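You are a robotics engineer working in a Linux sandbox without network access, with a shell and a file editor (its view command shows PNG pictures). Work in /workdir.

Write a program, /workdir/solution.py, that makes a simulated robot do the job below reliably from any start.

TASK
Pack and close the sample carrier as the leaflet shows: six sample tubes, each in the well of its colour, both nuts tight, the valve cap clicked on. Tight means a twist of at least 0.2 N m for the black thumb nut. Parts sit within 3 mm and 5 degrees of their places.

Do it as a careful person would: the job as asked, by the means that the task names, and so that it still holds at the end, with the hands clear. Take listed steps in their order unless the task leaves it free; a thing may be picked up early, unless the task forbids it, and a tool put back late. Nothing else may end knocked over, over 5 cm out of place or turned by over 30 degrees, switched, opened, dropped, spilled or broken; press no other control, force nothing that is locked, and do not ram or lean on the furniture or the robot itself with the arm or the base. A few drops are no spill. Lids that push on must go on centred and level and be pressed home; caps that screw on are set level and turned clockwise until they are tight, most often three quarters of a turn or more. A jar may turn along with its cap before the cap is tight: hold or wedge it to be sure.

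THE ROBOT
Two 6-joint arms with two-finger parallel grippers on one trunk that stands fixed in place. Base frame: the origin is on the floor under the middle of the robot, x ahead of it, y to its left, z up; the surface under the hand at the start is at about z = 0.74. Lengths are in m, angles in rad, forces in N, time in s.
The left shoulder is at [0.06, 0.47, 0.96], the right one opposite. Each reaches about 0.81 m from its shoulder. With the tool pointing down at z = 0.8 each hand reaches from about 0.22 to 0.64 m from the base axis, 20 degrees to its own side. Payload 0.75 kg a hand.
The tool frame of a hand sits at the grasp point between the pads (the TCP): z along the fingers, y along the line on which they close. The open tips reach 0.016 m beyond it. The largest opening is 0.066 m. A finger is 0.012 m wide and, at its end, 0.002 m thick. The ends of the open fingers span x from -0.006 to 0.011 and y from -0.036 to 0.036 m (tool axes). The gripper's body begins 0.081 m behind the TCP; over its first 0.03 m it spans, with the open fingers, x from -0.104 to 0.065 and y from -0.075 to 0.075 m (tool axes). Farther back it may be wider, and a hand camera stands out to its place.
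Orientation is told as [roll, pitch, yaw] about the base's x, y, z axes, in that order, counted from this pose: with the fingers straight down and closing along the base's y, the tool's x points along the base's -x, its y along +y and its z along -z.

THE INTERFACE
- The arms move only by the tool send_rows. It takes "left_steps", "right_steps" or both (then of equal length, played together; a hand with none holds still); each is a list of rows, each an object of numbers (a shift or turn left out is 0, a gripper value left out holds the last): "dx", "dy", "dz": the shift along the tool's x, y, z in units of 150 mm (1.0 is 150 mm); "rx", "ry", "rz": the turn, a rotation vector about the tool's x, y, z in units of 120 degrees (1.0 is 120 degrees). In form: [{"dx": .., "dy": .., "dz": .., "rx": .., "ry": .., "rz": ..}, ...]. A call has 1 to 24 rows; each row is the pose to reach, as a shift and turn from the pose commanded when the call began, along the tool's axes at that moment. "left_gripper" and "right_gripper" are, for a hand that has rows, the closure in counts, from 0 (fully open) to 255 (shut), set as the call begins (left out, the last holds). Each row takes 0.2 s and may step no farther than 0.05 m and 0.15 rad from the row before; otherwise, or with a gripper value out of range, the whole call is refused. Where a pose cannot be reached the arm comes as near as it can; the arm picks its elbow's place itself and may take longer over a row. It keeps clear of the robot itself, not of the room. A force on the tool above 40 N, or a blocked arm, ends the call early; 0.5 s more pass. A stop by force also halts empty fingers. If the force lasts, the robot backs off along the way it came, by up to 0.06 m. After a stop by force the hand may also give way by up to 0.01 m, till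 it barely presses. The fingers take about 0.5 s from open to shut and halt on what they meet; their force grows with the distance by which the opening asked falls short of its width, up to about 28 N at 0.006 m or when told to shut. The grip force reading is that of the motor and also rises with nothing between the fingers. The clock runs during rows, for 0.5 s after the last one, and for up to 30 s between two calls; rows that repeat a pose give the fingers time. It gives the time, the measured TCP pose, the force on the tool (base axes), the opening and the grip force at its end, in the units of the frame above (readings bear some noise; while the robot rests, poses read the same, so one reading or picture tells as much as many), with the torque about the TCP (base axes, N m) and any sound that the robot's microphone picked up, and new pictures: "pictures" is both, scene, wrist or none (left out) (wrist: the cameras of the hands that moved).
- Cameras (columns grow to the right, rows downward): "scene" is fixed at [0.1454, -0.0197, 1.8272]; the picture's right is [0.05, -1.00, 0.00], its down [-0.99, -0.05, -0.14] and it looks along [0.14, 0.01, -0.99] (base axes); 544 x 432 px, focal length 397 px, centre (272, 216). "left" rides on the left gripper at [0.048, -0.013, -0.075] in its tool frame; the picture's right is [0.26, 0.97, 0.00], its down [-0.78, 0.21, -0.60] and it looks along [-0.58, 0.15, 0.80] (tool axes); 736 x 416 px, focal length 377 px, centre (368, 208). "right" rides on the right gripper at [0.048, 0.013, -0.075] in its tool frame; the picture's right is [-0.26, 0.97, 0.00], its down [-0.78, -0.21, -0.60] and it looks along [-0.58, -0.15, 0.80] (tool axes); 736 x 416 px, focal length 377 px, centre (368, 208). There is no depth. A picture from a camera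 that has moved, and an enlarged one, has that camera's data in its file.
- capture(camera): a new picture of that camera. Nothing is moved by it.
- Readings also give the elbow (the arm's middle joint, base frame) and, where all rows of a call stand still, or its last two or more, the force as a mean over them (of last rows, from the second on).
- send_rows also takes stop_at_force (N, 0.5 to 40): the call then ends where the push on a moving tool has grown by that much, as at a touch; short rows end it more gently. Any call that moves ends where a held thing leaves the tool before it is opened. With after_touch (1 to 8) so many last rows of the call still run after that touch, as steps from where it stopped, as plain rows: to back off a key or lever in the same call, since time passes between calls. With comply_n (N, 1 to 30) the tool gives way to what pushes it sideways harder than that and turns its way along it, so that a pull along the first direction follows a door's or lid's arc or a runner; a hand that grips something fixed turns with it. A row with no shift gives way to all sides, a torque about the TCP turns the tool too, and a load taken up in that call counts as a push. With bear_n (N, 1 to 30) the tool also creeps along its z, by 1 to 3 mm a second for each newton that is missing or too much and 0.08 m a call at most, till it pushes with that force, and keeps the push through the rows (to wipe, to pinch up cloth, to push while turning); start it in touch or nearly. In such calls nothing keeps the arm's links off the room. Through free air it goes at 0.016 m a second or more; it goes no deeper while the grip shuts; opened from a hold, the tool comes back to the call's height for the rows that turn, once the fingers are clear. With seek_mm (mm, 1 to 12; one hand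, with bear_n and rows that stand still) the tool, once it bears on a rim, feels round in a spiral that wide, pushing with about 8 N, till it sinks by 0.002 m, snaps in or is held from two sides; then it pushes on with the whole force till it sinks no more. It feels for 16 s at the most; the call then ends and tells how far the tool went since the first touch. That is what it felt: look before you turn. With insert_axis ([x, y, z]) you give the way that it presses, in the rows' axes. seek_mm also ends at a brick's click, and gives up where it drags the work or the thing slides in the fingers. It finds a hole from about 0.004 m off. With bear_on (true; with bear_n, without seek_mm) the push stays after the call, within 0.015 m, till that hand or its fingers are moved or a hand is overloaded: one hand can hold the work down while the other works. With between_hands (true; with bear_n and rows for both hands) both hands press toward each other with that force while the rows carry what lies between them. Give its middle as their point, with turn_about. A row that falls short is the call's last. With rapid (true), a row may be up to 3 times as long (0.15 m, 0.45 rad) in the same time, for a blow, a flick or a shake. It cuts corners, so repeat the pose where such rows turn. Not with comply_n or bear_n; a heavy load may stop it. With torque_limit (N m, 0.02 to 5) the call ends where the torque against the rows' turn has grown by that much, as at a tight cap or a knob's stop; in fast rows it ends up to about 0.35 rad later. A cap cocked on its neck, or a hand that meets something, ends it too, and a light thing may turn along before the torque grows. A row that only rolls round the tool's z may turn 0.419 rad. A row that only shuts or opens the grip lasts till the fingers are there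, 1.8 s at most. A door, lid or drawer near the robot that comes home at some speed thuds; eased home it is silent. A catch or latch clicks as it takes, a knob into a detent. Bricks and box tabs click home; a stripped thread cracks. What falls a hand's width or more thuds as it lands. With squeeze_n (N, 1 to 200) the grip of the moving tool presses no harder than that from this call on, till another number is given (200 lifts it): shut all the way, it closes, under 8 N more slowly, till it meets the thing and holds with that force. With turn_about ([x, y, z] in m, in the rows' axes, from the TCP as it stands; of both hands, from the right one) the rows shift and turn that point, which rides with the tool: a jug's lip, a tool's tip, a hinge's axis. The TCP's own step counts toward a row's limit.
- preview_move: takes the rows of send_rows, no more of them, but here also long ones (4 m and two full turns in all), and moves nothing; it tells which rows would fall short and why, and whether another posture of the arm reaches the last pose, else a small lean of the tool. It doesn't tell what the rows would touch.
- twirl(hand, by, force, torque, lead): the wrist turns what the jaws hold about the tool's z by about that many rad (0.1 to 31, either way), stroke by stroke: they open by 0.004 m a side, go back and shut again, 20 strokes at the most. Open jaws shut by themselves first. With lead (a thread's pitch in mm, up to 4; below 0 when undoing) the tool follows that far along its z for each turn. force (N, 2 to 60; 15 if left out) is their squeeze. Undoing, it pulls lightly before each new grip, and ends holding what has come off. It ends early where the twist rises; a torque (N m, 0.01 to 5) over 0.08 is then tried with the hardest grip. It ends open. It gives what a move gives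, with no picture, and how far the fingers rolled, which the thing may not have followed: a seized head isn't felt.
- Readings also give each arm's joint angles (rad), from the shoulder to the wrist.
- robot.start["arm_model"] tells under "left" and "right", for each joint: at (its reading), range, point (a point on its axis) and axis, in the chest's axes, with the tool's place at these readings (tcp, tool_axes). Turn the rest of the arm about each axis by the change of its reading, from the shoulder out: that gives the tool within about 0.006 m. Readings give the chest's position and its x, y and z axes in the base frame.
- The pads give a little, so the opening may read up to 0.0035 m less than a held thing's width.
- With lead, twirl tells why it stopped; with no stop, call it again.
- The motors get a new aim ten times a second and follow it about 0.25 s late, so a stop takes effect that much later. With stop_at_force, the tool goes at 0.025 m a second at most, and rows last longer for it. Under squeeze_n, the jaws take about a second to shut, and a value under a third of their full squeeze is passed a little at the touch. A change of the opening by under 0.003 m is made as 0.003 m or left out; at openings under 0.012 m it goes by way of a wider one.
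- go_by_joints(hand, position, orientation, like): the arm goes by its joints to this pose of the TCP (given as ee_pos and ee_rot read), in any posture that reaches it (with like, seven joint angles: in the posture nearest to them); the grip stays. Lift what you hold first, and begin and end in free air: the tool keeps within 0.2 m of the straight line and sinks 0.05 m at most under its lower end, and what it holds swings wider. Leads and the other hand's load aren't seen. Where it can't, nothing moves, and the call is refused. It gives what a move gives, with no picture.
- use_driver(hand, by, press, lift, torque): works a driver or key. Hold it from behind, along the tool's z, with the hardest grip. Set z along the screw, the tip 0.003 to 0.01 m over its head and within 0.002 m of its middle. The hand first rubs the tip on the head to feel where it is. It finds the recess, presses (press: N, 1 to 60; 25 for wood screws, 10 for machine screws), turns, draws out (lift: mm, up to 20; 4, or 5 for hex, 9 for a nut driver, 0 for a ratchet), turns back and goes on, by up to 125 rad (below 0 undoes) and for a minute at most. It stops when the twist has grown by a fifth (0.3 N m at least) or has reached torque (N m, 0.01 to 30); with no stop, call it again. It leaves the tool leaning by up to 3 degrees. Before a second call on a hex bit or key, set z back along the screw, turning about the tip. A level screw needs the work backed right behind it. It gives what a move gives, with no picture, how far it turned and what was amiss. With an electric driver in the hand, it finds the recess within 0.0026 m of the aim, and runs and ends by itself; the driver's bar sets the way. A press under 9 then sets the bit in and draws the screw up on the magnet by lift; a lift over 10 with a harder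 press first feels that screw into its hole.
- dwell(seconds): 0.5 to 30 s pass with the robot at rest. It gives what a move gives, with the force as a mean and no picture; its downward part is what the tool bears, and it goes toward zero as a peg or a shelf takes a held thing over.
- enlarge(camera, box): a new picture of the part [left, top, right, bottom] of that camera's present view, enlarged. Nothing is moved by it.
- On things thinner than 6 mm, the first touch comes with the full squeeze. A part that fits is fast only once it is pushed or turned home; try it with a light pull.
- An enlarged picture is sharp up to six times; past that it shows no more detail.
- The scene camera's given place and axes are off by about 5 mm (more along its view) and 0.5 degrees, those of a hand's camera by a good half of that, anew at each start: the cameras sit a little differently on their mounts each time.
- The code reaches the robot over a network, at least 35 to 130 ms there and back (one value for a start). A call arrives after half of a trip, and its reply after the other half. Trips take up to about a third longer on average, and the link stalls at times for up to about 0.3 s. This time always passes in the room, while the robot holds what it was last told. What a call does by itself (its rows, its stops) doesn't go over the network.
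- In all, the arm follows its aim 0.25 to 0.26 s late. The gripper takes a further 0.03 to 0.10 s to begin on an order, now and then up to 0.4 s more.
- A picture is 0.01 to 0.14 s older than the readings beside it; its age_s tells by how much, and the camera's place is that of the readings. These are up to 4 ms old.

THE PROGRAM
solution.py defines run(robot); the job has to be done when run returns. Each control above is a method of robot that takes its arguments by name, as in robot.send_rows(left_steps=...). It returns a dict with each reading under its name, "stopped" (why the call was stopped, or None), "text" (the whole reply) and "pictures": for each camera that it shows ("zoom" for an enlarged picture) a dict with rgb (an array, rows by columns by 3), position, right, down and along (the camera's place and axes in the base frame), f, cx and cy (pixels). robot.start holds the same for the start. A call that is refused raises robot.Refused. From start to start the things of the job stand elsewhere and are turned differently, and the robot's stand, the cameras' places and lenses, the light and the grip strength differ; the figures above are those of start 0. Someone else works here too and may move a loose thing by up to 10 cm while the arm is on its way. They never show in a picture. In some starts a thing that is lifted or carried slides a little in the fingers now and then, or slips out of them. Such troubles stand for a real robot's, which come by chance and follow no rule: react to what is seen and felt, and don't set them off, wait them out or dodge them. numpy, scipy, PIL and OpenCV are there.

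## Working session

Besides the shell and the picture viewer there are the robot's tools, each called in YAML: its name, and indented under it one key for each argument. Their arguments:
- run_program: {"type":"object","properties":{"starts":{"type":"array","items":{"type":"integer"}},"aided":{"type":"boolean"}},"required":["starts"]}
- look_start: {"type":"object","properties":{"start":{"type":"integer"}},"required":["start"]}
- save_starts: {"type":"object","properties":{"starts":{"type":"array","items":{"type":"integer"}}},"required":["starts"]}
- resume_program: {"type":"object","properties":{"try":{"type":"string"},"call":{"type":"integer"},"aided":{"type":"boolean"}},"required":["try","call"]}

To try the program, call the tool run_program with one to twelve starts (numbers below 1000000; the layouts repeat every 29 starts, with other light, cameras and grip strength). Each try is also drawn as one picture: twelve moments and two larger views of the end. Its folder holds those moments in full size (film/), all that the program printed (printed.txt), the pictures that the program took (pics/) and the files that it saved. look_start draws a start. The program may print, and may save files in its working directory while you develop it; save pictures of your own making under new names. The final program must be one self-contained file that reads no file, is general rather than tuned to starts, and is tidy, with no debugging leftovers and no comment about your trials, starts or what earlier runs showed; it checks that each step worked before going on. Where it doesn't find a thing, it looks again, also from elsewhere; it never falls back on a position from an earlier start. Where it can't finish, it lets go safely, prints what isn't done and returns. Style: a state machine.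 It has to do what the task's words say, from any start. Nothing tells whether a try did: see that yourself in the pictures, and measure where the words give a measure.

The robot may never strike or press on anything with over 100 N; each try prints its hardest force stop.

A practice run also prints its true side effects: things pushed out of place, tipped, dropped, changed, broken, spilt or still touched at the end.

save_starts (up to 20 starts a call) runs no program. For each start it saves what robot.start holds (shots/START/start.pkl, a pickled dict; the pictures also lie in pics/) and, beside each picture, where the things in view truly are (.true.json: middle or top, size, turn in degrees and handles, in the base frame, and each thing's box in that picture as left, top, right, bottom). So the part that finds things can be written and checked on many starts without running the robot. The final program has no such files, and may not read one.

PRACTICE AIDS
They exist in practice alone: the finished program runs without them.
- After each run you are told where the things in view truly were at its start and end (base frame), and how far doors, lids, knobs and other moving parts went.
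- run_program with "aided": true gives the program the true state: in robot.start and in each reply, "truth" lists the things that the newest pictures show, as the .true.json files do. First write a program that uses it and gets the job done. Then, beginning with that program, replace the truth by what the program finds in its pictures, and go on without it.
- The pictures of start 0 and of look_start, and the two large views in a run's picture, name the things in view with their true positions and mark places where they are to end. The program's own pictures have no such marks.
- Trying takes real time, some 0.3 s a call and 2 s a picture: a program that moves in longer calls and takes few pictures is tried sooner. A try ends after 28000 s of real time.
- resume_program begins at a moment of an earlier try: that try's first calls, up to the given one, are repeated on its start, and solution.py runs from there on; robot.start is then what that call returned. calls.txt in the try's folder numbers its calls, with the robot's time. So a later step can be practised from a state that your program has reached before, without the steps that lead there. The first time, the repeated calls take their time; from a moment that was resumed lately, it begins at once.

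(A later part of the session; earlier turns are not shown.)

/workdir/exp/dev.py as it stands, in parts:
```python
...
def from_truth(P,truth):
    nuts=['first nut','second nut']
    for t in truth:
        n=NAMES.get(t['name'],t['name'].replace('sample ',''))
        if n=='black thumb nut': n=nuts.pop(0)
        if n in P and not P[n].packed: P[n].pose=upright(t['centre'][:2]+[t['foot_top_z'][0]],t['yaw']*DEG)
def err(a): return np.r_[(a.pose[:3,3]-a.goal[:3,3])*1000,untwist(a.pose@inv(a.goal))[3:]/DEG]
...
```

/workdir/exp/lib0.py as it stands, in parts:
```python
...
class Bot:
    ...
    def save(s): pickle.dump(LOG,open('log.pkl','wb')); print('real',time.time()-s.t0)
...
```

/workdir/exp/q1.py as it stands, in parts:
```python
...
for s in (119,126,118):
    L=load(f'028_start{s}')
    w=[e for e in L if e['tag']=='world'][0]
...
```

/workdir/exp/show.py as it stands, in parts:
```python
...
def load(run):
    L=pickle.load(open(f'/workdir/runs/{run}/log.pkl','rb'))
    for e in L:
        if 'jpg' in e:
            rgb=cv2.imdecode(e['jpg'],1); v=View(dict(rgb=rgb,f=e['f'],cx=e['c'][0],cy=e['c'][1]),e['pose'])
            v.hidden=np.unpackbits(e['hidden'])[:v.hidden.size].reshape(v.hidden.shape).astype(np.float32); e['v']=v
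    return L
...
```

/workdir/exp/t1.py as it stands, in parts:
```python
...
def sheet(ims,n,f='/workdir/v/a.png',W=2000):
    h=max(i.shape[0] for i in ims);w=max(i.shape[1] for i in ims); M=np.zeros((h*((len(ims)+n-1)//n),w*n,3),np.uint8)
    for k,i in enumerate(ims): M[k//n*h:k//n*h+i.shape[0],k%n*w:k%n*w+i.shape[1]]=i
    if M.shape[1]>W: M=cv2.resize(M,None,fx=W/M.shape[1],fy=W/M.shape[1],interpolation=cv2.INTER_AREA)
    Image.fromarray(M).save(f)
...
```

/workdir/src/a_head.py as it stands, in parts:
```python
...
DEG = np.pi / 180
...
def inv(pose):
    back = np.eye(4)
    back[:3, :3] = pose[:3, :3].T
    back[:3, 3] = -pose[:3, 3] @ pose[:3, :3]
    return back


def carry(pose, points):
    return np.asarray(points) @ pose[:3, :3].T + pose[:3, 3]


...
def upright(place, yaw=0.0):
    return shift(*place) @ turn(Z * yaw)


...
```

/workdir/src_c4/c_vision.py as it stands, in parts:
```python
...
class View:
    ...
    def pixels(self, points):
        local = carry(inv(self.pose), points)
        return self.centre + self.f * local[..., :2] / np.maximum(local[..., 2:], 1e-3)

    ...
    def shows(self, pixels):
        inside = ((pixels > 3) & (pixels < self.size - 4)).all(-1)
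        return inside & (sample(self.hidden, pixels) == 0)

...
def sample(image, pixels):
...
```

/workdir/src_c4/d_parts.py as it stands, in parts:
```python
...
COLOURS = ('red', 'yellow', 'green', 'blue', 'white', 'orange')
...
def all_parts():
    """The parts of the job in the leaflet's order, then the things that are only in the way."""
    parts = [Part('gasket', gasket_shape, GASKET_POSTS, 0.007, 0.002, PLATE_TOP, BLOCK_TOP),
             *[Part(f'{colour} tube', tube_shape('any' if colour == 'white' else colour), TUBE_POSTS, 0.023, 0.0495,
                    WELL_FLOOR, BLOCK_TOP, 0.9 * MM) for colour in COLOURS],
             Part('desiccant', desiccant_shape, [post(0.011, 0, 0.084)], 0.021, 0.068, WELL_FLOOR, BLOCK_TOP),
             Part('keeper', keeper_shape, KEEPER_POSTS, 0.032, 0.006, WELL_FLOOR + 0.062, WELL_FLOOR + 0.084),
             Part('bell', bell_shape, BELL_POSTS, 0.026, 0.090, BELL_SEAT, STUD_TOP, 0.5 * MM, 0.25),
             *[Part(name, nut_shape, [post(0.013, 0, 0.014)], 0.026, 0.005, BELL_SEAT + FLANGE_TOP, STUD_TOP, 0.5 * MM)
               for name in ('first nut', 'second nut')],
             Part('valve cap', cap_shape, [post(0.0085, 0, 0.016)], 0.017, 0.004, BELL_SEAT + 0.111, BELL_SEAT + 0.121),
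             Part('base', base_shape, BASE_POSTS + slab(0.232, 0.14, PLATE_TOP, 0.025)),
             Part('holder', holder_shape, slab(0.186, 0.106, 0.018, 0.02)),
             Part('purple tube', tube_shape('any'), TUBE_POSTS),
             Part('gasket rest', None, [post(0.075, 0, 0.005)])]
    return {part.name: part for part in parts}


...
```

run_program:
  starts: [128,129,130,131,132,133,134,135,136,137,138,139]
  aided: true

```text
start 128: the program ran to its end; ended at 135 s after 78 calls; force stops 0; side effects: none; picture: runs/029_start128/film.png
truly, at the start (base frame, m): carrier base middle [0.509, 0.16, 0.759], turned 98.0 degrees; gasket ring middle [0.378, 0.443, 0.753], turned -91.0 degrees; desiccant cartridge middle [0.412, -0.004, 0.782], turned -97.0 degrees; keeper disc middle [0.38, -0.1, 0.75], turned -90.0 degrees; carrier bell middle [0.525, 0.437, 0.801], turned 92.0 degrees; red sample tube middle [0.293, 0.022, 0.771], turned 114.0 degrees; yellow sample tube middle [0.459, -0.139, 0.771], turned -173.0 degrees; green sample tube middle [0.625, 0.011, 0.771], turned -96.0 degrees; blue sample tube middle [0.672, -0.156, 0.771], turned -145.0 degrees; white sample tube middle [0.352, -0.197, 0.771], turned 44.0 degrees; orange sample tube middle [0.413, -0.227, 0.771], turned -7.0 degrees; black thumb nut middle [0.363, 0.112, 0.747], turned -141.0 degrees; black thumb nut middle [0.635, 0.235, 0.747], turned -12.0 degrees; valve cap middle [0.294, -0.055, 0.748], turned -123.0 degrees; purple sample tube middle [0.509, -0.181, 0.775], turned -61.0 degrees; sample holder middle [0.535, -0.115, 0.749], turned -90.0 degrees
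truly, at the end (base frame, m): carrier base middle [0.509, 0.16, 0.759], turned 98.0 degrees; gasket ring middle [0.378, 0.443, 0.753], turned -91.0 degrees; desiccant cartridge middle [0.412, -0.004, 0.782], turned -97.0 degrees; keeper disc middle [0.38, -0.1, 0.75], turned -90.0 degrees; carrier bell middle [0.525, 0.437, 0.801], turned 92.0 degrees; red sample tube middle [0.293, 0.022, 0.771], turned 114.0 degrees; yellow sample tube middle [0.459, -0.139, 0.771], turned -173.0 degrees; green sample tube middle [0.625, 0.011, 0.771], turned -96.0 degrees; blue sample tube middle [0.672, -0.156, 0.771], turned -145.0 degrees; white sample tube middle [0.352, -0.197, 0.771], turned 44.0 degrees; orange sample tube middle [0.413, -0.227, 0.771], turned -7.0 degrees; black thumb nut middle [0.635, 0.235, 0.747], turned -12.0 degrees; valve cap middle [0.294, -0.055, 0.748], turned -123.0 degrees; gasket rest middle [0.378, 0.443, 0.745], turned -91.0 degrees
resid 1.1 2.6 [ 2.9  10.7   0.42] 16

start 129: the program ran to its end; ended at 132 s after 75 calls; force stops 0; side effects: none; picture: runs/029_start129/film.png
truly, at the start (base frame, m): carrier base middle [0.45, 0.14, 0.759], turned -90.0 degrees; gasket ring middle [0.318, 0.385, 0.753], turned -91.0 degrees; desiccant cartridge middle [0.331, 0.082, 0.782], turned 95.0 degrees; keeper disc middle [0.316, -0.115, 0.75], turned -123.0 degrees; carrier bell middle [0.515, 0.487, 0.801], turned -177.0 degrees; red sample tube middle [0.633, -0.215, 0.771], turned -90.0 degrees; yellow sample tube middle [0.559, 0.226, 0.771], turned -124.0 degrees; green sample tube middle [0.318, 0.001, 0.771], turned 163.0 degrees; blue sample tube middle [0.573, 0.143, 0.771], turned 8.0 degrees;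 white sample tube middle [0.579, 0.039, 0.771], turned 43.0 degrees; orange sample tube middle [0.588, -0.02, 0.771], turned -24.0 degrees; black thumb nut middle [0.32, 0.147, 0.747], turned -118.0 degrees; black thumb nut middle [0.459, 0.334, 0.747], turned -119.0 degrees; valve cap middle [0.52, 0.305, 0.748], turned 40.0 degrees; gasket rest middle [0.318, 0.385, 0.745], turned -91.0 degrees; purple sample tube middle [0.459, -0.181, 0.775], turned -61.0 degrees
truly, at the end (base frame, m): carrier base middle [0.45, 0.14, 0.759], turned -90.0 degrees; gasket ring middle [0.318, 0.385, 0.753], turned -91.0 degrees; desiccant cartridge middle [0.331, 0.082, 0.782], turned 95.0 degrees; keeper disc middle [0.316, -0.115, 0.75], turned -123.0 degrees; carrier bell middle [0.515, 0.487, 0.801], turned -177.0 degrees; red sample tube middle [0.633, -0.215, 0.771], turned -90.0 degrees; yellow sample tube middle [0.559, 0.226, 0.771], turned -124.0 degrees; green sample tube middle [0.318, 0.001, 0.771], turned 163.0 degrees; blue sample tube middle [0.573, 0.143, 0.771], turned 8.0 degrees; white sample tube middle [0.579, 0.039, 0.771], turned 43.0 degrees; orange sample tube middle [0.588, -0.02, 0.771], turned -24.0 degrees; black thumb nut middle [0.32, 0.147, 0.747], turned -118.0 degrees; black thumb nut middle [0.459, 0.334, 0.747], turned -119.0 degrees; valve cap middle [0.52, 0.305, 0.748], turned 40.0 degrees; gasket rest middle [0.318, 0.385, 0.745], turned -91.0 degrees; purple sample tube middle [0.459, -0.181, 0.775], turned -61.0 degrees
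resid 0.9 2.6 [5.62 0.81 0.01] 16

start 130: the program ran to its end; ended at 123 s after 77 calls; force stops 0; side effects: none; picture: runs/029_start130/film.png
truly, at the start (base frame, m): carrier base middle [0.49, 0.261, 0.759], turned -75.0 degrees; gasket ring middle [0.338, 0.48, 0.753], turned -92.0 degrees; desiccant cartridge middle [0.619, 0.032, 0.782], turned 159.0 degrees; keeper disc middle [0.384, 0.02, 0.75], turned -85.0 degrees; carrier bell middle [0.595, 0.611, 0.801], turned -147.0 degrees; red sample tube middle [0.66, -0.102, 0.771], turned 78.0 degrees; green sample tube middle [0.523, -0.156, 0.771], turned 123.0 degrees; blue sample tube middle [0.371, -0.07, 0.771], turned 126.0 degrees; white sample tube middle [0.583, -0.158, 0.771], turned 16.0 degrees; orange sample tube middle [0.663, -0.035, 0.771], turned -108.0 degrees; black thumb nut middle [0.304, 0.243, 0.747], turned -175.0 degrees; black thumb nut middle [0.313, 0.105, 0.747], turned 45.0 degrees; valve cap middle [0.418, -0.126, 0.748], turned -12.0 degrees; purple sample tube middle [0.509, -0.081, 0.775], turned -61.0 degrees; sample holder middle [0.535, -0.015, 0.749], turned -90.0 degrees; gasket rest middle [0.338, 0.48, 0.745], turned -92.0 degrees
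truly, at the end (base frame, m): carrier base middle [0.49, 0.261, 0.759], turned -75.0 degrees; gasket ring middle [0.338, 0.48, 0.753], turned -92.0 degrees; desiccant cartridge middle [0.619, 0.032, 0.782], turned 159.0 degrees; keeper disc middle [0.384, 0.02, 0.75], turned -85.0 degrees; carrier bell middle [0.595, 0.611, 0.801], turned -147.0 degrees; red sample tube middle [0.66, -0.102, 0.771], turned 78.0 degrees; yellow sample tube middle [0.351, 0.177, 0.771], turned 115.0 degrees; green sample tube middle [0.523, -0.156, 0.771], turned 123.0 degrees; blue sample tube middle [0.371, -0.07, 0.771], turned 126.0 degrees; white sample tube middle [0.583, -0.158, 0.771], turned 16.0 degrees; orange sample tube middle [0.663, -0.035, 0.771], turned -108.0 degrees; black thumb nut middle [0.304, 0.243, 0.747], turned -175.0 degrees; black thumb nut middle [0.313, 0.105, 0.747], turned 45.0 degrees; valve cap middle [0.418, -0.126, 0.748], turned -12.0 degrees; gasket rest middle [0.338, 0.48, 0.745], turned -92.0 degrees
resid 0.7 1.5 [ 6.89  0.29 -0.76] 16

start 131: the program ran to its end; ended at 121 s after 74 calls; force stops 0; side effects: none; picture: runs/029_start131/film.png
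truly, at the start (base frame, m): carrier base middle [0.55, 0.14, 0.759], turned -90.0 degrees; gasket ring middle [0.411, 0.418, 0.753], turned -101.0 degrees; desiccant cartridge middle [0.684, 0.062, 0.782], turned -16.0 degrees; keeper disc middle [0.389, -0.209, 0.75], turned -155.0 degrees; carrier bell middle [0.589, 0.453, 0.801], turned -88.0 degrees; red sample tube middle [0.489, -0.068, 0.771], turned -168.0 degrees; yellow sample tube middle [0.365, 0.161, 0.771], turned -126.0 degrees; green sample tube middle [0.677, 0.141, 0.771], turned 17.0 degrees; blue sample tube middle [0.42, -0.047, 0.771], turned -3.0 degrees; white sample tube middle [0.494, -0.128, 0.771], turned 44.0 degrees; orange sample tube middle [0.558, -0.254, 0.771], turned 33.0 degrees; black thumb nut middle [0.436, 0.076, 0.747], turned -100.0 degrees; black thumb nut middle [0.389, 0.222, 0.747], turned 18.0 degrees; valve cap middle [0.334, -0.089, 0.748], turned -158.0 degrees; gasket rest middle [0.411, 0.418, 0.745], turned -101.0 degrees; purple sample tube middle [0.559, -0.181, 0.775], turned -61.0 degrees
truly, at the end (base frame, m): carrier base middle [0.55, 0.14, 0.759], turned -90.0 degrees; gasket ring middle [0.411, 0.418, 0.753], turned -101.0 degrees; desiccant cartridge middle [0.684, 0.062, 0.782], turned -16.0 degrees; keeper disc middle [0.389, -0.209, 0.75], turned -155.0 degrees; carrier bell middle [0.589, 0.453, 0.801], turned -88.0 degrees; red sample tube middle [0.489, -0.068, 0.771], turned -168.0 degrees; yellow sample tube middle [0.365, 0.161, 0.771], turned -126.0 degrees; green sample tube middle [0.677, 0.141, 0.771], turned 17.0 degrees; blue sample tube middle [0.42, -0.047, 0.771], turned -3.0 degrees; white sample tube middle [0.494, -0.128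, 0.771], turned 44.0 degrees; orange sample tube middle [0.558, -0.254, 0.771], turned 33.0 degrees; black thumb nut middle [0.436, 0.076, 0.747], turned -100.0 degrees; black thumb nut middle [0.389, 0.222, 0.747], turned 18.0 degrees; gasket rest middle [0.411, 0.418, 0.745], turned -101.0 degrees
resid 0.6 0.9 [-4.    1.32  0.46] 16

start 132: the program ran to its end; ended at 129 s after 79 calls; force stops 0; side effects: none; picture: runs/029_start132/film.png
truly, at the start (base frame, m): carrier base middle [0.45, 0.14, 0.759], turned -90.0 degrees; gasket ring middle [0.299, 0.358, 0.753], turned -88.0 degrees; desiccant cartridge middle [0.59, 0.085, 0.782], turned 149.0 degrees; keeper disc middle [0.294, 0.112, 0.75], turned 173.0 degrees; carrier bell middle [0.482, 0.432, 0.801], turned -95.0 degrees; red sample tube middle [0.326, -0.085, 0.771], turned 76.0 degrees; yellow sample tube middle [0.63, -0.084, 0.771], turned 76.0 degrees; green sample tube middle [0.303, -0.017, 0.771], turned 175.0 degrees; blue sample tube middle [0.565, -0.035, 0.771], turned 93.0 degrees; white sample tube middle [0.629, -0.173, 0.771], turned 29.0 degrees; orange sample tube middle [0.534, -0.248, 0.771], turned 35.0 degrees; black thumb nut middle [0.294, 0.207, 0.747], turned -161.0 degrees; black thumb nut middle [0.581, 0.139, 0.747], turned -73.0 degrees; valve cap middle [0.342, 0.269, 0.748], turned -119.0 degrees; purple sample tube middle [0.459, -0.181, 0.775], turned -61.0 degrees; sample holder middle [0.485, -0.115, 0.749], turned -90.0 degrees
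truly, at the end (base frame, m): carrier base middle [0.45, 0.14, 0.759], turned -90.0 degrees; gasket ring middle [0.299, 0.358, 0.753], turned -88.0 degrees; desiccant cartridge middle [0.59, 0.085, 0.782], turned 149.0 degrees; keeper disc middle [0.294, 0.112, 0.75], turned 173.0 degrees; carrier bell middle [0.482, 0.432, 0.801], turned -95.0 degrees; red sample tube middle [0.326, -0.085, 0.771], turned 76.0 degrees; yellow sample tube middle [0.63, -0.084, 0.771], turned 76.0 degrees; blue sample tube middle [0.565, -0.035, 0.771], turned 93.0 degrees; white sample tube middle [0.629, -0.173, 0.771], turned 29.0 degrees; orange sample tube middle [0.534, -0.248, 0.771], turned 35.0 degrees; black thumb nut middle [0.294, 0.207, 0.747], turned -161.0 degrees; black thumb nut middle [0.581, 0.139, 0.747], turned -73.0 degrees; valve cap middle [0.342, 0.269, 0.748], turned -119.0 degrees; gasket rest middle [0.299, 0.358, 0.745], turned -88.0 degrees; purple sample tube middle [0.459, -0.181, 0.775], turned -61.0 degrees
resid 0.5 0.7 [ 0.72 -5.06 -0.17] 16

start 133: the program ran to its end; ended at 128 s after 76 calls; force stops 0; side effects: none; picture: runs/029_start133/film.png
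truly, at the start (base frame, m): carrier base middle [0.5, 0.09, 0.759], turned -90.0 degrees; gasket ring middle [0.38, 0.389, 0.753], turned -77.0 degrees; desiccant cartridge middle [0.311, -0.117, 0.782], turned 102.0 degrees; keeper disc middle [0.389, -0.205, 0.75], turned -175.0 degrees; carrier bell middle [0.542, 0.348, 0.801], turned 87.0 degrees; red sample tube middle [0.711, -0.116, 0.771], turned 107.0 degrees; yellow sample tube middle [0.342, -0.032, 0.771], turned 55.0 degrees; green sample tube middle [0.332, 0.032, 0.771], turned 154.0 degrees; blue sample tube middle [0.665, -0.213, 0.771], turned 154.0 degrees; white sample tube middle [0.371, 0.088, 0.771], turned 5.0 degrees; orange sample tube middle [0.658, -0.124, 0.771], turned 36.0 degrees; black thumb nut middle [0.387, 0.28, 0.747], turned 2.0 degrees; black thumb nut middle [0.625, 0.2, 0.747], turned 116.0 degrees; valve cap middle [0.441, -0.071, 0.748], turned -40.0 degrees; purple sample tube middle [0.509, -0.231, 0.775], turned -61.0 degrees; sample holder middle [0.535, -0.165, 0.749], turned -90.0 degrees
truly, at the end (base frame, m): carrier base middle [0.5, 0.09, 0.759], turned -90.0 degrees; gasket ring middle [0.38, 0.389, 0.753], turned -77.0 degrees; keeper disc middle [0.389, -0.205, 0.75], turned -175.0 degrees; carrier bell middle [0.542, 0.348, 0.801], turned 87.0 degrees; red sample tube middle [0.711, -0.116, 0.771], turned 107.0 degrees; yellow sample tube middle [0.342, -0.032, 0.771], turned 55.0 degrees; green sample tube middle [0.332, 0.032, 0.771], turned 154.0 degrees; blue sample tube middle [0.665, -0.213, 0.771], turned 154.0 degrees; white sample tube middle [0.371, 0.088, 0.771], turned 5.0 degrees; orange sample tube middle [0.658, -0.124, 0.771],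 turned 36.0 degrees; black thumb nut middle [0.387, 0.28, 0.747], turned 2.0 degrees; black thumb nut middle [0.625, 0.2, 0.747], turned 116.0 degrees; gasket rest middle [0.38, 0.389, 0.745], turned -77.0 degrees
resid 0.6 1.4 [ 0.09  9.13 -0.16] 16

start 134: the program ran to its end; ended at 132 s after 78 calls; force stops 0; side effects: none; picture: runs/029_start134/film.png
truly, at the start (base frame, m): carrier base middle [0.415, 0.128, 0.759], turned -91.0 degrees; gasket ring middle [0.334, 0.35, 0.753], turned -111.0 degrees; desiccant cartridge middle [0.276, 0.041, 0.782], turned 78.0 degrees; keeper disc middle [0.353, -0.052, 0.75], turned 86.0 degrees; carrier bell middle [0.516, 0.4, 0.801], turned -88.0 degrees; red sample tube middle [0.559, -0.272, 0.771], turned -175.0 degrees; yellow sample tube middle [0.603, 0.039, 0.771], turned 97.0 degrees; green sample tube middle [0.615, -0.045, 0.771], turned 133.0 degrees; blue sample tube middle [0.523, 0.08, 0.771], turned -108.0 degrees; white sample tube middle [0.34, -0.18, 0.771], turned -165.0 degrees; orange sample tube middle [0.582, 0.107, 0.771], turned 126.0 degrees; black thumb nut middle [0.537, 0.183, 0.747], turned -166.0 degrees; black thumb nut middle [0.244, -0.097, 0.747], turned 77.0 degrees; valve cap middle [0.286, 0.09, 0.748], turned 111.0 degrees; purple sample tube middle [0.459, -0.181, 0.775], turned -61.0 degrees; sample holder middle [0.485, -0.115, 0.749], turned -90.0 degrees
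truly, at the end (base frame, m): carrier base middle [0.415, 0.128, 0.759], turned -91.0 degrees; gasket ring middle [0.334, 0.35, 0.753], turned -111.0 degrees; desiccant cartridge middle [0.276, 0.041, 0.782], turned 78.0 degrees; keeper disc middle [0.353, -0.052, 0.75], turned 86.0 degrees; carrier bell middle [0.516, 0.4, 0.801], turned -88.0 degrees; red sample tube middle [0.559, -0.272, 0.771], turned -175.0 degrees; yellow sample tube middle [0.603, 0.039, 0.771], turned 97.0 degrees; green sample tube middle [0.615, -0.045, 0.771], turned 133.0 degrees; blue sample tube middle [0.523, 0.08, 0.771], turned -108.0 degrees; white sample tube middle [0.34, -0.18, 0.771], turned -165.0 degrees; orange sample tube middle [0.582, 0.107, 0.771], turned 126.0 degrees; black thumb nut middle [0.537, 0.183, 0.747], turned -166.0 degrees; black thumb nut middle [0.244, -0.097, 0.747], turned 77.0 degrees; valve cap middle [0.286, 0.09, 0.748], turned 111.0 degrees; gasket rest middle [0.334, 0.35, 0.745], turned -111.0 degrees; purple sample tube middle [0.459, -0.181, 0.775], turned -61.0 degrees
resid 0.6 0.8 [-0.5  -0.32  0.38] 16

start 135: the program ran to its end; ended at 133 s after 75 calls; force stops 0; side effects: none; picture: runs/029_start135/film.png
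truly, at the start (base frame, m): carrier base middle [0.48, 0.093, 0.759], turned -96.0 degrees; gasket ring middle [0.365, 0.343, 0.753], turned -94.0 degrees; desiccant cartridge middle [0.447, -0.21, 0.782], turned -173.0 degrees; keeper disc middle [0.345, -0.204, 0.75], turned -25.0 degrees; carrier bell middle [0.552, 0.379, 0.801], turned -104.0 degrees; red sample tube middle [0.648, -0.081, 0.771], turned 7.0 degrees; yellow sample tube middle [0.667, -0.248, 0.771], turned 41.0 degrees; green sample tube middle [0.4, -0.059, 0.771], turned -3.0 degrees; blue sample tube middle [0.725, -0.164, 0.771], turned -115.0 degrees; white sample tube middle [0.342, -0.047, 0.771], turned -157.0 degrees; orange sample tube middle [0.64, 0.185, 0.771], turned 136.0 degrees; black thumb nut middle [0.45, -0.074, 0.747], turned 90.0 degrees; black thumb nut middle [0.348, 0.181, 0.747], turned 37.0 degrees; valve cap middle [0.595, -0.007, 0.748], turned 31.0 degrees; purple sample tube middle [0.509, -0.231, 0.775], turned -61.0 degrees; sample holder middle [0.535, -0.165, 0.749], turned -90.0 degrees
truly, at the end (base frame, m): carrier base middle [0.48, 0.093, 0.759], turned -96.0 degrees; gasket ring middle [0.365, 0.343, 0.753], turned -94.0 degrees; desiccant cartridge middle [0.447, -0.21, 0.782], turned -173.0 degrees; keeper disc middle [0.345, -0.204, 0.75], turned -25.0 degrees; carrier bell middle [0.502, 0.451, 0.801], turned -104.0 degrees; red sample tube middle [0.648, -0.081, 0.771], turned 7.0 degrees; yellow sample tube middle [0.667, -0.248, 0.771], turned 41.0 degrees; green sample tube middle [0.4, -0.059, 0.771], turned -3.0 degrees; blue sample tube middle [0.725, -0.164, 0.771], turned -115.0 degrees; white sample tube middle [0.342, -0.047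, 0.771], turned -157.0 degrees; orange sample tube middle [0.64, 0.185, 0.771], turned 136.0 degrees; black thumb nut middle [0.45, -0.074, 0.747], turned 90.0 degrees; black thumb nut middle [0.348, 0.181, 0.747], turned 37.0 degrees; valve cap middle [0.595, -0.007, 0.748], turned 31.0 degrees; gasket rest middle [0.365, 0.343, 0.745], turned -94.0 degrees; purple sample tube middle [0.509, -0.231, 0.775], turned -61.0 degrees
resid 0.8 1.3 [ 6.42 -2.66 -0.18] 16

start 136: the program ran to its end; ended at 123 s after 74 calls; force stops 0; side effects: none; picture: runs/029_start136/film.png
truly, at the start (base frame, m): carrier base middle [0.568, 0.112, 0.759], turned 179.0 degrees; gasket ring middle [0.418, 0.432, 0.753], turned -107.0 degrees; desiccant cartridge middle [0.351, 0.143, 0.782], turned 178.0 degrees; keeper disc middle [0.43, -0.05, 0.75], turned -90.0 degrees; carrier bell middle [0.605, 0.528, 0.801], turned -103.0 degrees; red sample tube middle [0.691, -0.08, 0.771], turned 36.0 degrees; yellow sample tube middle [0.603, -0.21, 0.771], turned -61.0 degrees; green sample tube middle [0.47, 0.284, 0.771], turned -46.0 degrees; blue sample tube middle [0.391, -0.158, 0.771], turned 25.0 degrees; white sample tube middle [0.459, -0.182, 0.771], turned -34.0 degrees; orange sample tube middle [0.397, 0.075, 0.771], turned 39.0 degrees; black thumb nut middle [0.541, 0.261, 0.747], turned -49.0 degrees; black thumb nut middle [0.404, 0.304, 0.747], turned -31.0 degrees; valve cap middle [0.371, 0.254, 0.748], turned -58.0 degrees; purple sample tube middle [0.559, -0.131, 0.775], turned -61.0 degrees; gasket rest middle [0.418, 0.432, 0.745], turned -107.0 degrees
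truly, at the end (base frame, m): carrier base middle [0.568, 0.112, 0.759], turned 179.0 degrees; gasket ring middle [0.418, 0.432, 0.753], turned -107.0 degrees; desiccant cartridge middle [0.351, 0.143, 0.782], turned 178.0 degrees; keeper disc middle [0.43, -0.05, 0.75], turned -90.0 degrees; carrier bell middle [0.605, 0.528, 0.801], turned -103.0 degrees; red sample tube middle [0.691, -0.08, 0.771], turned 36.0 degrees; yellow sample tube middle [0.603, -0.21, 0.771], turned -61.0 degrees; green sample tube middle [0.47, 0.284, 0.771], turned -46.0 degrees; blue sample tube middle [0.391, -0.158, 0.771], turned 25.0 degrees; white sample tube middle [0.459, -0.182, 0.771], turned -34.0 degrees; orange sample tube middle [0.397, 0.075, 0.771], turned 39.0 degrees; black thumb nut middle [0.541, 0.261, 0.747], turned -49.0 degrees; black thumb nut middle [0.404, 0.304, 0.747], turned -31.0 degrees; valve cap middle [0.371, 0.254, 0.748], turned -58.0 degrees; gasket rest middle [0.418, 0.432, 0.745], turned -107.0 degrees
resid 0.6 1.1 [-3.14 -3.1   0.28] 16

start 137: the program ran to its end; ended at 132 s after 76 calls; force stops 0; side effects: none; picture: runs/029_start137/film.png
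truly, at the start (base frame, m): carrier base middle [0.476, 0.27, 0.759], turned 87.0 degrees; gasket ring middle [0.318, 0.48, 0.753], turned -100.0 degrees; desiccant cartridge middle [0.324, 0.29, 0.782], turned -9.0 degrees; keeper disc middle [0.294, 0.091, 0.75], turned 126.0 degrees; carrier bell middle [0.539, 0.544, 0.801], turned 1.0 degrees; red sample tube middle [0.605, -0.081, 0.771], turned -110.0 degrees; yellow sample tube middle [0.572, 0.123, 0.771], turned 177.0 degrees; green sample tube middle [0.401, 0.092, 0.771], turned -180.0 degrees; blue sample tube middle [0.337, -0.097, 0.771], turned -91.0 degrees; white sample tube middle [0.402, -0.087, 0.771], turned -37.0 degrees; orange sample tube middle [0.475, -0.155, 0.771], turned 68.0 degrees; black thumb nut middle [0.247, 0.191, 0.747], turned -131.0 degrees; black thumb nut middle [0.282, -0.021, 0.747], turned -60.0 degrees; valve cap middle [0.461, 0.437, 0.748], turned -141.0 degrees; purple sample tube middle [0.459, -0.081, 0.775], turned -61.0 degrees; sample holder middle [0.485, -0.015, 0.749], turned -90.0 degrees
truly, at the end (base frame, m): carrier base middle [0.476, 0.27, 0.759], turned 87.0 degrees; gasket ring middle [0.318, 0.48, 0.753], turned -100.0 degrees; desiccant cartridge middle [0.324, 0.29, 0.782], turned -9.0 degrees; keeper disc middle [0.294, 0.091, 0.75], turned 126.0 degrees; carrier bell middle [0.539, 0.544, 0.801], turned 1.0 degrees; red sample tube middle [0.605, -0.081, 0.771], turned -110.0 degrees; yellow sample tube middle [0.572, 0.123, 0.771], turned 177.0 degrees; blue sample tube middle [0.337, -0.097, 0.771], turned -91.0 degrees; white sample tube middle [0.402, -0.087, 0.771], turned -37.0 degrees; orange sample tube middle [0.475, -0.155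, 0.771], turned 68.0 degrees; black thumb nut middle [0.247, 0.191, 0.747], turned -131.0 degrees; valve cap middle [0.461, 0.437, 0.748], turned -141.0 degrees; gasket rest middle [0.318, 0.48, 0.745], turned -100.0 degrees
resid 0.5 1.0 [-3.13  1.95 -0.04] 16

start 138: the program ran to its end; ended at 127 s after 74 calls; force stops 0; side effects: none; picture: runs/029_start138/film.png
truly, at the start (base frame, m): carrier base middle [0.502, 0.234, 0.759], turned -88.0 degrees; gasket ring middle [0.416, 0.494, 0.753], turned -113.0 degrees; desiccant cartridge middle [0.395, 0.238, 0.782], turned 175.0 degrees; keeper disc middle [0.371, -0.087, 0.75], turned 141.0 degrees; carrier bell middle [0.583, 0.528, 0.801], turned 88.0 degrees; red sample tube middle [0.319, 0.112, 0.771], turned -11.0 degrees; yellow sample tube middle [0.407, 0.021, 0.771], turned 86.0 degrees; blue sample tube middle [0.617, 0.134, 0.771], turned 81.0 degrees; white sample tube middle [0.343, 0.039, 0.771], turned -95.0 degrees; orange sample tube middle [0.625, 0.032, 0.771], turned -93.0 degrees; black thumb nut middle [0.387, 0.19, 0.747], turned -134.0 degrees; black thumb nut middle [0.368, 0.138, 0.747], turned -18.0 degrees; valve cap middle [0.645, 0.241, 0.748], turned 80.0 degrees; gasket rest middle [0.416, 0.494, 0.745], turned -113.0 degrees; purple sample tube middle [0.509, -0.081, 0.775], turned -61.0 degrees; sample holder middle [0.535, -0.015, 0.749], turned -90.0 degrees
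truly, at the end (base frame, m): carrier base middle [0.502, 0.234, 0.759], turned -88.0 degrees; gasket ring middle [0.416, 0.494, 0.753], turned -113.0 degrees; desiccant cartridge middle [0.395, 0.238, 0.782], turned 175.0 degrees; keeper disc middle [0.371, -0.087, 0.75], turned 141.0 degrees; carrier bell middle [0.583, 0.528, 0.801], turned 88.0 degrees; red sample tube middle [0.319, 0.112, 0.771], turned -11.0 degrees; yellow sample tube middle [0.407, 0.021, 0.771], turned 86.0 degrees; green sample tube middle [0.299, 0.362, 0.771], turned 134.0 degrees; blue sample tube middle [0.617, 0.134, 0.771], turned 81.0 degrees; white sample tube middle [0.343, 0.039, 0.771], turned -95.0 degrees; orange sample tube middle [0.625, 0.032, 0.771], turned -93.0 degrees; black thumb nut middle [0.387, 0.19, 0.747], turned -134.0 degrees; black thumb nut middle [0.368, 0.138, 0.747], turned -18.0 degrees; valve cap middle [0.645, 0.241, 0.748], turned 80.0 degrees; gasket rest middle [0.416, 0.494, 0.745], turned -113.0 degrees
resid 0.6 1.1 [ 2.88 -2.66 -0.46] 16

start 139: the program ran to its end; ended at 126 s after 74 calls; force stops 0; side effects: none; picture: runs/029_start139/film.png
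truly, at the start (base frame, m): carrier base middle [0.474, 0.218, 0.759], turned -93.0 degrees; gasket ring middle [0.374, 0.447, 0.753], turned -74.0 degrees; desiccant cartridge middle [0.348, 0.114, 0.782], turned -22.0 degrees; keeper disc middle [0.324, -0.063, 0.75], turned -167.0 degrees; carrier bell middle [0.61, 0.547, 0.801], turned 168.0 degrees; red sample tube middle [0.462, 0.003, 0.771], turned 75.0 degrees; yellow sample tube middle [0.444, -0.157, 0.771], turned -28.0 degrees; green sample tube middle [0.341, -0.197, 0.771], turned -28.0 degrees; blue sample tube middle [0.632, 0.262, 0.771], turned 42.0 degrees; white sample tube middle [0.314, 0.27, 0.771], turned -3.0 degrees; orange sample tube middle [0.625, 0.043, 0.771], turned 38.0 degrees; black thumb nut middle [0.364, 0.336, 0.747], turned -124.0 degrees; black thumb nut middle [0.296, 0.194, 0.747], turned -46.0 degrees; valve cap middle [0.407, 0.023, 0.748], turned 134.0 degrees; purple sample tube middle [0.509, -0.131, 0.775], turned -61.0 degrees; sample holder middle [0.535, -0.065, 0.749], turned -90.0 degrees
truly, at the end (base frame, m): carrier base middle [0.474, 0.218, 0.759], turned -93.0 degrees; gasket ring middle [0.374, 0.447, 0.753], turned -74.0 degrees; desiccant cartridge middle [0.348, 0.114, 0.782], turned -22.0 degrees; keeper disc middle [0.324, -0.063, 0.75], turned -167.0 degrees; carrier bell middle [0.61, 0.547, 0.801], turned 168.0 degrees; red sample tube middle [0.462, 0.003, 0.771], turned 75.0 degrees; yellow sample tube middle [0.444, -0.157, 0.771], turned -28.0 degrees; green sample tube middle [0.341, -0.197, 0.771], turned -28.0 degrees; blue sample tube middle [0.632, 0.262, 0.771], turned 42.0 degrees; white sample tube middle [0.314, 0.27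, 0.771], turned -3.0 degrees; orange sample tube middle [0.625, 0.043, 0.771], turned 38.0 degrees; black thumb nut middle [0.364, 0.336, 0.747], turned -124.0 degrees; black thumb nut middle [0.296, 0.194, 0.747], turned -46.0 degrees; valve cap middle [0.407, 0.023, 0.748], turned 134.0 degrees; gasket rest middle [0.374, 0.447, 0.745], turned -74.0 degrees
resid 0.7 1.3 [-2.1  -2.56  0.25] 16
```

```bash
cd /workdir/exp && cat > d0.py <<'EOF'
from show import *
NAMES={'carrier base':'base','gasket ring':'gasket','desiccant cartridge':'desiccant','keeper disc':'keeper','carrier bell':'bell','sample holder':'holder'}
RUNS=[f'028_start{s}' for s in (116,118,120,121,122,123,124,125,126,127)]+[f'029_start{s}' for s in range(128,140)]
def data(run):
    L=load(run); w=[e for e in L if e['tag']=='world'][0]; G=w['base']@inv(w['B0']); T={}; nuts=['first nut','second nut']
    for t in w['truth']:
        n=NAMES.get(t['name'],t['name'].replace('sample ',''))
        if n=='black thumb nut':
            if not nuts: continue
            n=nuts.pop(0)
        T[n]=G@upright(t['centre'][:2]+[t['foot_top_z'][0]],t['yaw']*DEG)
    S=[e for e in L if e['tag']=='survey']
    for cam in('left','right'):
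        mine=[e['v'] for e in S if e['cam']==cam]
        dark=np.max([cv2.blur(v.rgb.max(-1),(3,3)) for v in mine],0)<90
        for v in mine: v.hidden=cv2.dilate(np.float32(dark),np.ones((7,7)))
    return S,T,w
EOF
cat > d1.py <<'EOF'
from d0 import *
import matplotlib; matplotlib.use('Agg'); import matplotlib.pyplot as plt
EOF
python3 d1.py 2>&1 | tail -1
cat > d1.py <<'EOF'
from d0 import *
out={}
ims=[]
for run in RUNS:
    S,T,w=data(run)
    tabs={cam:np.median(np.concatenate([e['v'].rgb[::4,::4][e['v'].hidden[::4,::4]==0] for e in S if e['cam']==cam]),0) for cam in('left','right')}
    row=[]
    for n,pt in [(c+' tube',(0,0,.062)) for c in COLOURS+('purple',)]+[('desiccant',(0,0,.084)),('desiccant',(0,0,.045)),('keeper',(.032,0,.003)),('first nut',(.008,0,.014)),('valve cap',(0,0,.016)),('gasket',(.056,0,.005)),('holder',(0,0,.018)),('base',(.075,.03,.015)),('base',(0,.019,.033)),('bell',(.08,0,.008)),('bell',(0,0,.111))]:
        cs=[]
        for e in S:
            v=e['v']; px=v.pixels(carry(T[n],[pt])) if n in T else None
            if px is not None and v.shows(px)[0]: cs.append(sample(v.rgb,px)[0]/tabs[e['cam']])
        out.setdefault((n,pt),[]).extend(cs)
        cell=np.zeros((36,8*12+4,3),np.uint8)
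        for k,c in enumerate(cs[:12]): cell[:32,8*k:8*k+8]=np.clip(c*[200,188,160],0,255)
        row.append(cell)
    ims.append(np.concatenate(row,1))
    print(run[-3:],tabs['left'],tabs['right'],np.array([np.median(e['v'].rgb[e['v'].hidden==0],0)[1] for e in S]).astype(int))
for k,c in out.items():
    c=np.array(c)*[200,188,160]; print(k[0],len(c),*[np.percentile(c,p,axis=0).astype(int) for p in (10,50,90)])
Image.fromarray(np.concatenate(ims)).save('/workdir/v/a.png')
EOF
python3 d1.py
```

```text
ModuleNotFoundError: No module named 'matplotlib'
116 [207. 194. 168.] [195. 185. 152.] [197 214 207 199 186 199 203 187 163 180 193 186 185 178 175 179 185 207]
118 [183. 178. 164.] [172. 161. 140.] [167 185 166 170 186 189 171 182 189 137 154 167 161 169 152 170 170 162]
120 [164. 188. 178.] [159. 151. 129.] [166 180 195 193 196 185 196 182 190 140 146 157 150 148 153 149 156 153]
121 [169. 165. 145.] [161. 161. 138.] [110 153 155 172 172 173 183 177 162 118 141 147 163 161 166 164 166 166]
122 [211. 205. 186.] [188. 182. 162.] [201 208 215 204 222 209 192 205 190 178 172 164 195 186 187 187 186 174]
123 [183. 165. 134.] [159. 156. 135.] [149 162 170 170 182 149 164 174 169 140 144 164 177 156 161 155 158 149]
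124 [190. 173. 144.] [168. 160. 139.] [159 170 159 188 174 182 174 184 176 157 153 156 167 165 155 165 154 173]
125 [197. 196. 171.] [163. 172. 155.] [167 203 192 198 199 198 191 188 206 153 154 173 175 175 170 159 190 197]
126 [193. 190. 171.] [169. 165. 142.] [169 191 185 188 188 194 211 189 197 152 169 174 174 163 160 158 185 158]
127 [197. 195. 175.] [191. 185. 161.] [159 180 204 212 203 195 205 200 174 172 195 190 182 187 164 170 184 203]
128 [204. 187. 154.] [176. 169. 140.] [159 186 191 197 189 174 200 201 137 163 176 168 166 162 174 180]
129 [202. 192. 166.] [181. 172. 146.] [160 176 187 204 201 208 205 202 171 172 168 170 169 176 179 173]
130 [205. 195. 172.] [171. 165. 144.] [179 193 195 200 204 207 186 196 124 170 172 169 164 181 166 156]
131 [198. 190. 165.] [175. 166. 144.] [126 179 188 214 194 187 207 192 133 156 169 175 165 169 163 173]
132 [234. 226. 198.] [106. 104.  88.] [184 216 230 225 227 242 233 248  93 112 110 100 102  99 111 106]
133 [203. 205. 188.] [202. 199. 177.] [190 213 219 196 207 218 204 193 184 184 179 209 216 198 200 213]
134 [172. 156. 134.] [163. 160. 137.] [134 156 156 148 169 156 173 162 143 154 165 157 160 165 161 165]
135 [229. 215. 185.] [202. 191. 164.] [195 225 224 231 216 206 214 202 195 186 195 188 202 183 188 208]
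136 [242. 210. 167.] [207. 187. 154.] [134 204 220 217 227 207 211 201 125 154 180 202 186 193 199 185]
137 [174. 163. 135.] [149. 135. 103.] [156 145 172 167 168 151 177 175 103 128 145 145 130 133 135 141]
138 [169. 159. 136.] [179. 166. 141.] [125 159 169 166 159 156 160 158 125 168 164 170 163 172 176 166]
139 [175. 164. 144.] [156. 154. 139.] [157 162 166 162 161 182 156 173 127 155 153 155 159 154 148 163]
red tube 126 [231  72  61] [250  94  85] [272 119 111]
yellow tube 121 [244 224  53] [271 243  89] [304 263 131]
green tube 107 [ 80 166  85] [105 184 107] [131 204 133]
blue tube 132 [ 74 120 199] [ 95 141 223] [123 160 240]
white tube 121 [247 247 241] [276 273 264] [305 297 290]
orange tube 146 [245 145  49] [271 166  80] [301 192 126]
purple tube 150 [136  85 175] [155 104 195] [173 120 214]
desiccant 104 [125 125 108] [230 229 222] [300 290 288]
desiccant 118 [150 122  78] [190 156 112] [223 190 147]
keeper 91 [245 240 230] [269 264 260] [300 292 283]
first nut 98 [72 72 69] [87 88 84] [97 97 95]
valve cap 105 [222  65  54] [246  91  82] [272 112 103]
gasket 84 [ 83 137  98] [ 90 146 104] [ 98 156 112]
holder 172 [160 162 157] [177 179 177] [193 195 192]
base 161 [153 154 142] [248 244 235] [299 296 293]
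base 156 [191 176  90] [232 214 114] [267 244 148]
bell 127 [170 176 170] [241 235 232] [278 280 276]
bell 96 [114 114 106] [153 153 145] [213 202 194]
```

View /workdir/v/a.png

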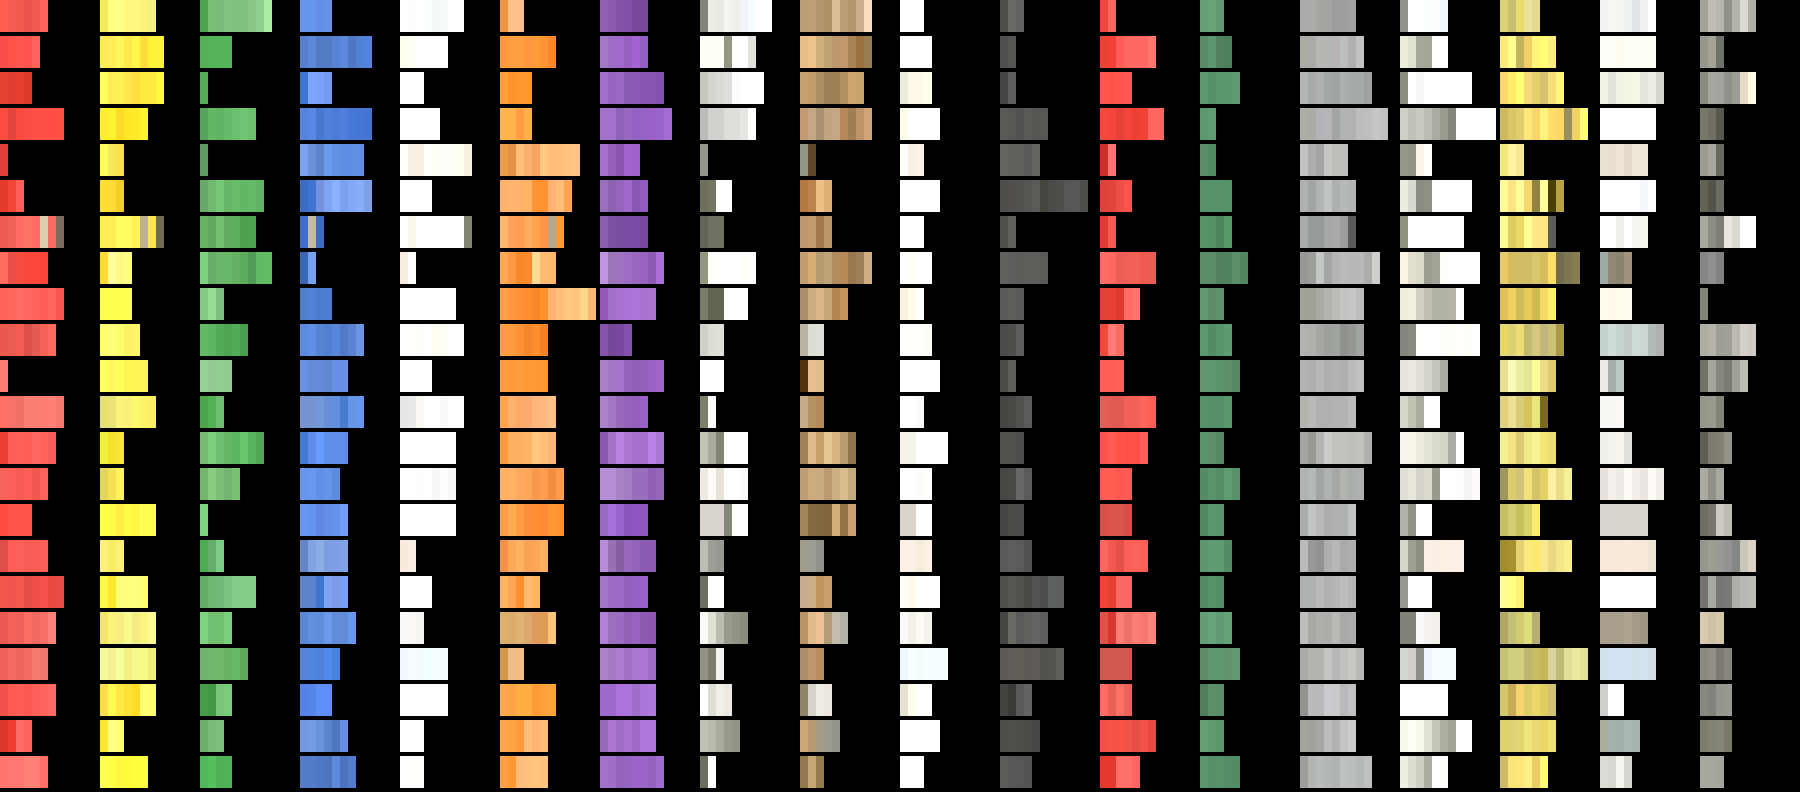

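```bash
cd /workdir/exp && python3 - <<'EOF'
from show import *
L=load('016_start7'); ims=[]
for n in ('red tube','white tube','green tube','desiccant','keeper','bell'):
    es=[e for e in L if e['tag']=='locate' and e['name']==n][:2]
    for e in es[:2 if n in('desiccant','white tube','red tube') else 1]: ims.append(e['v'].rgb.astype(np.uint8))
sheet(ims,3,W=1700)
EOF
```

```text
(no output)
```

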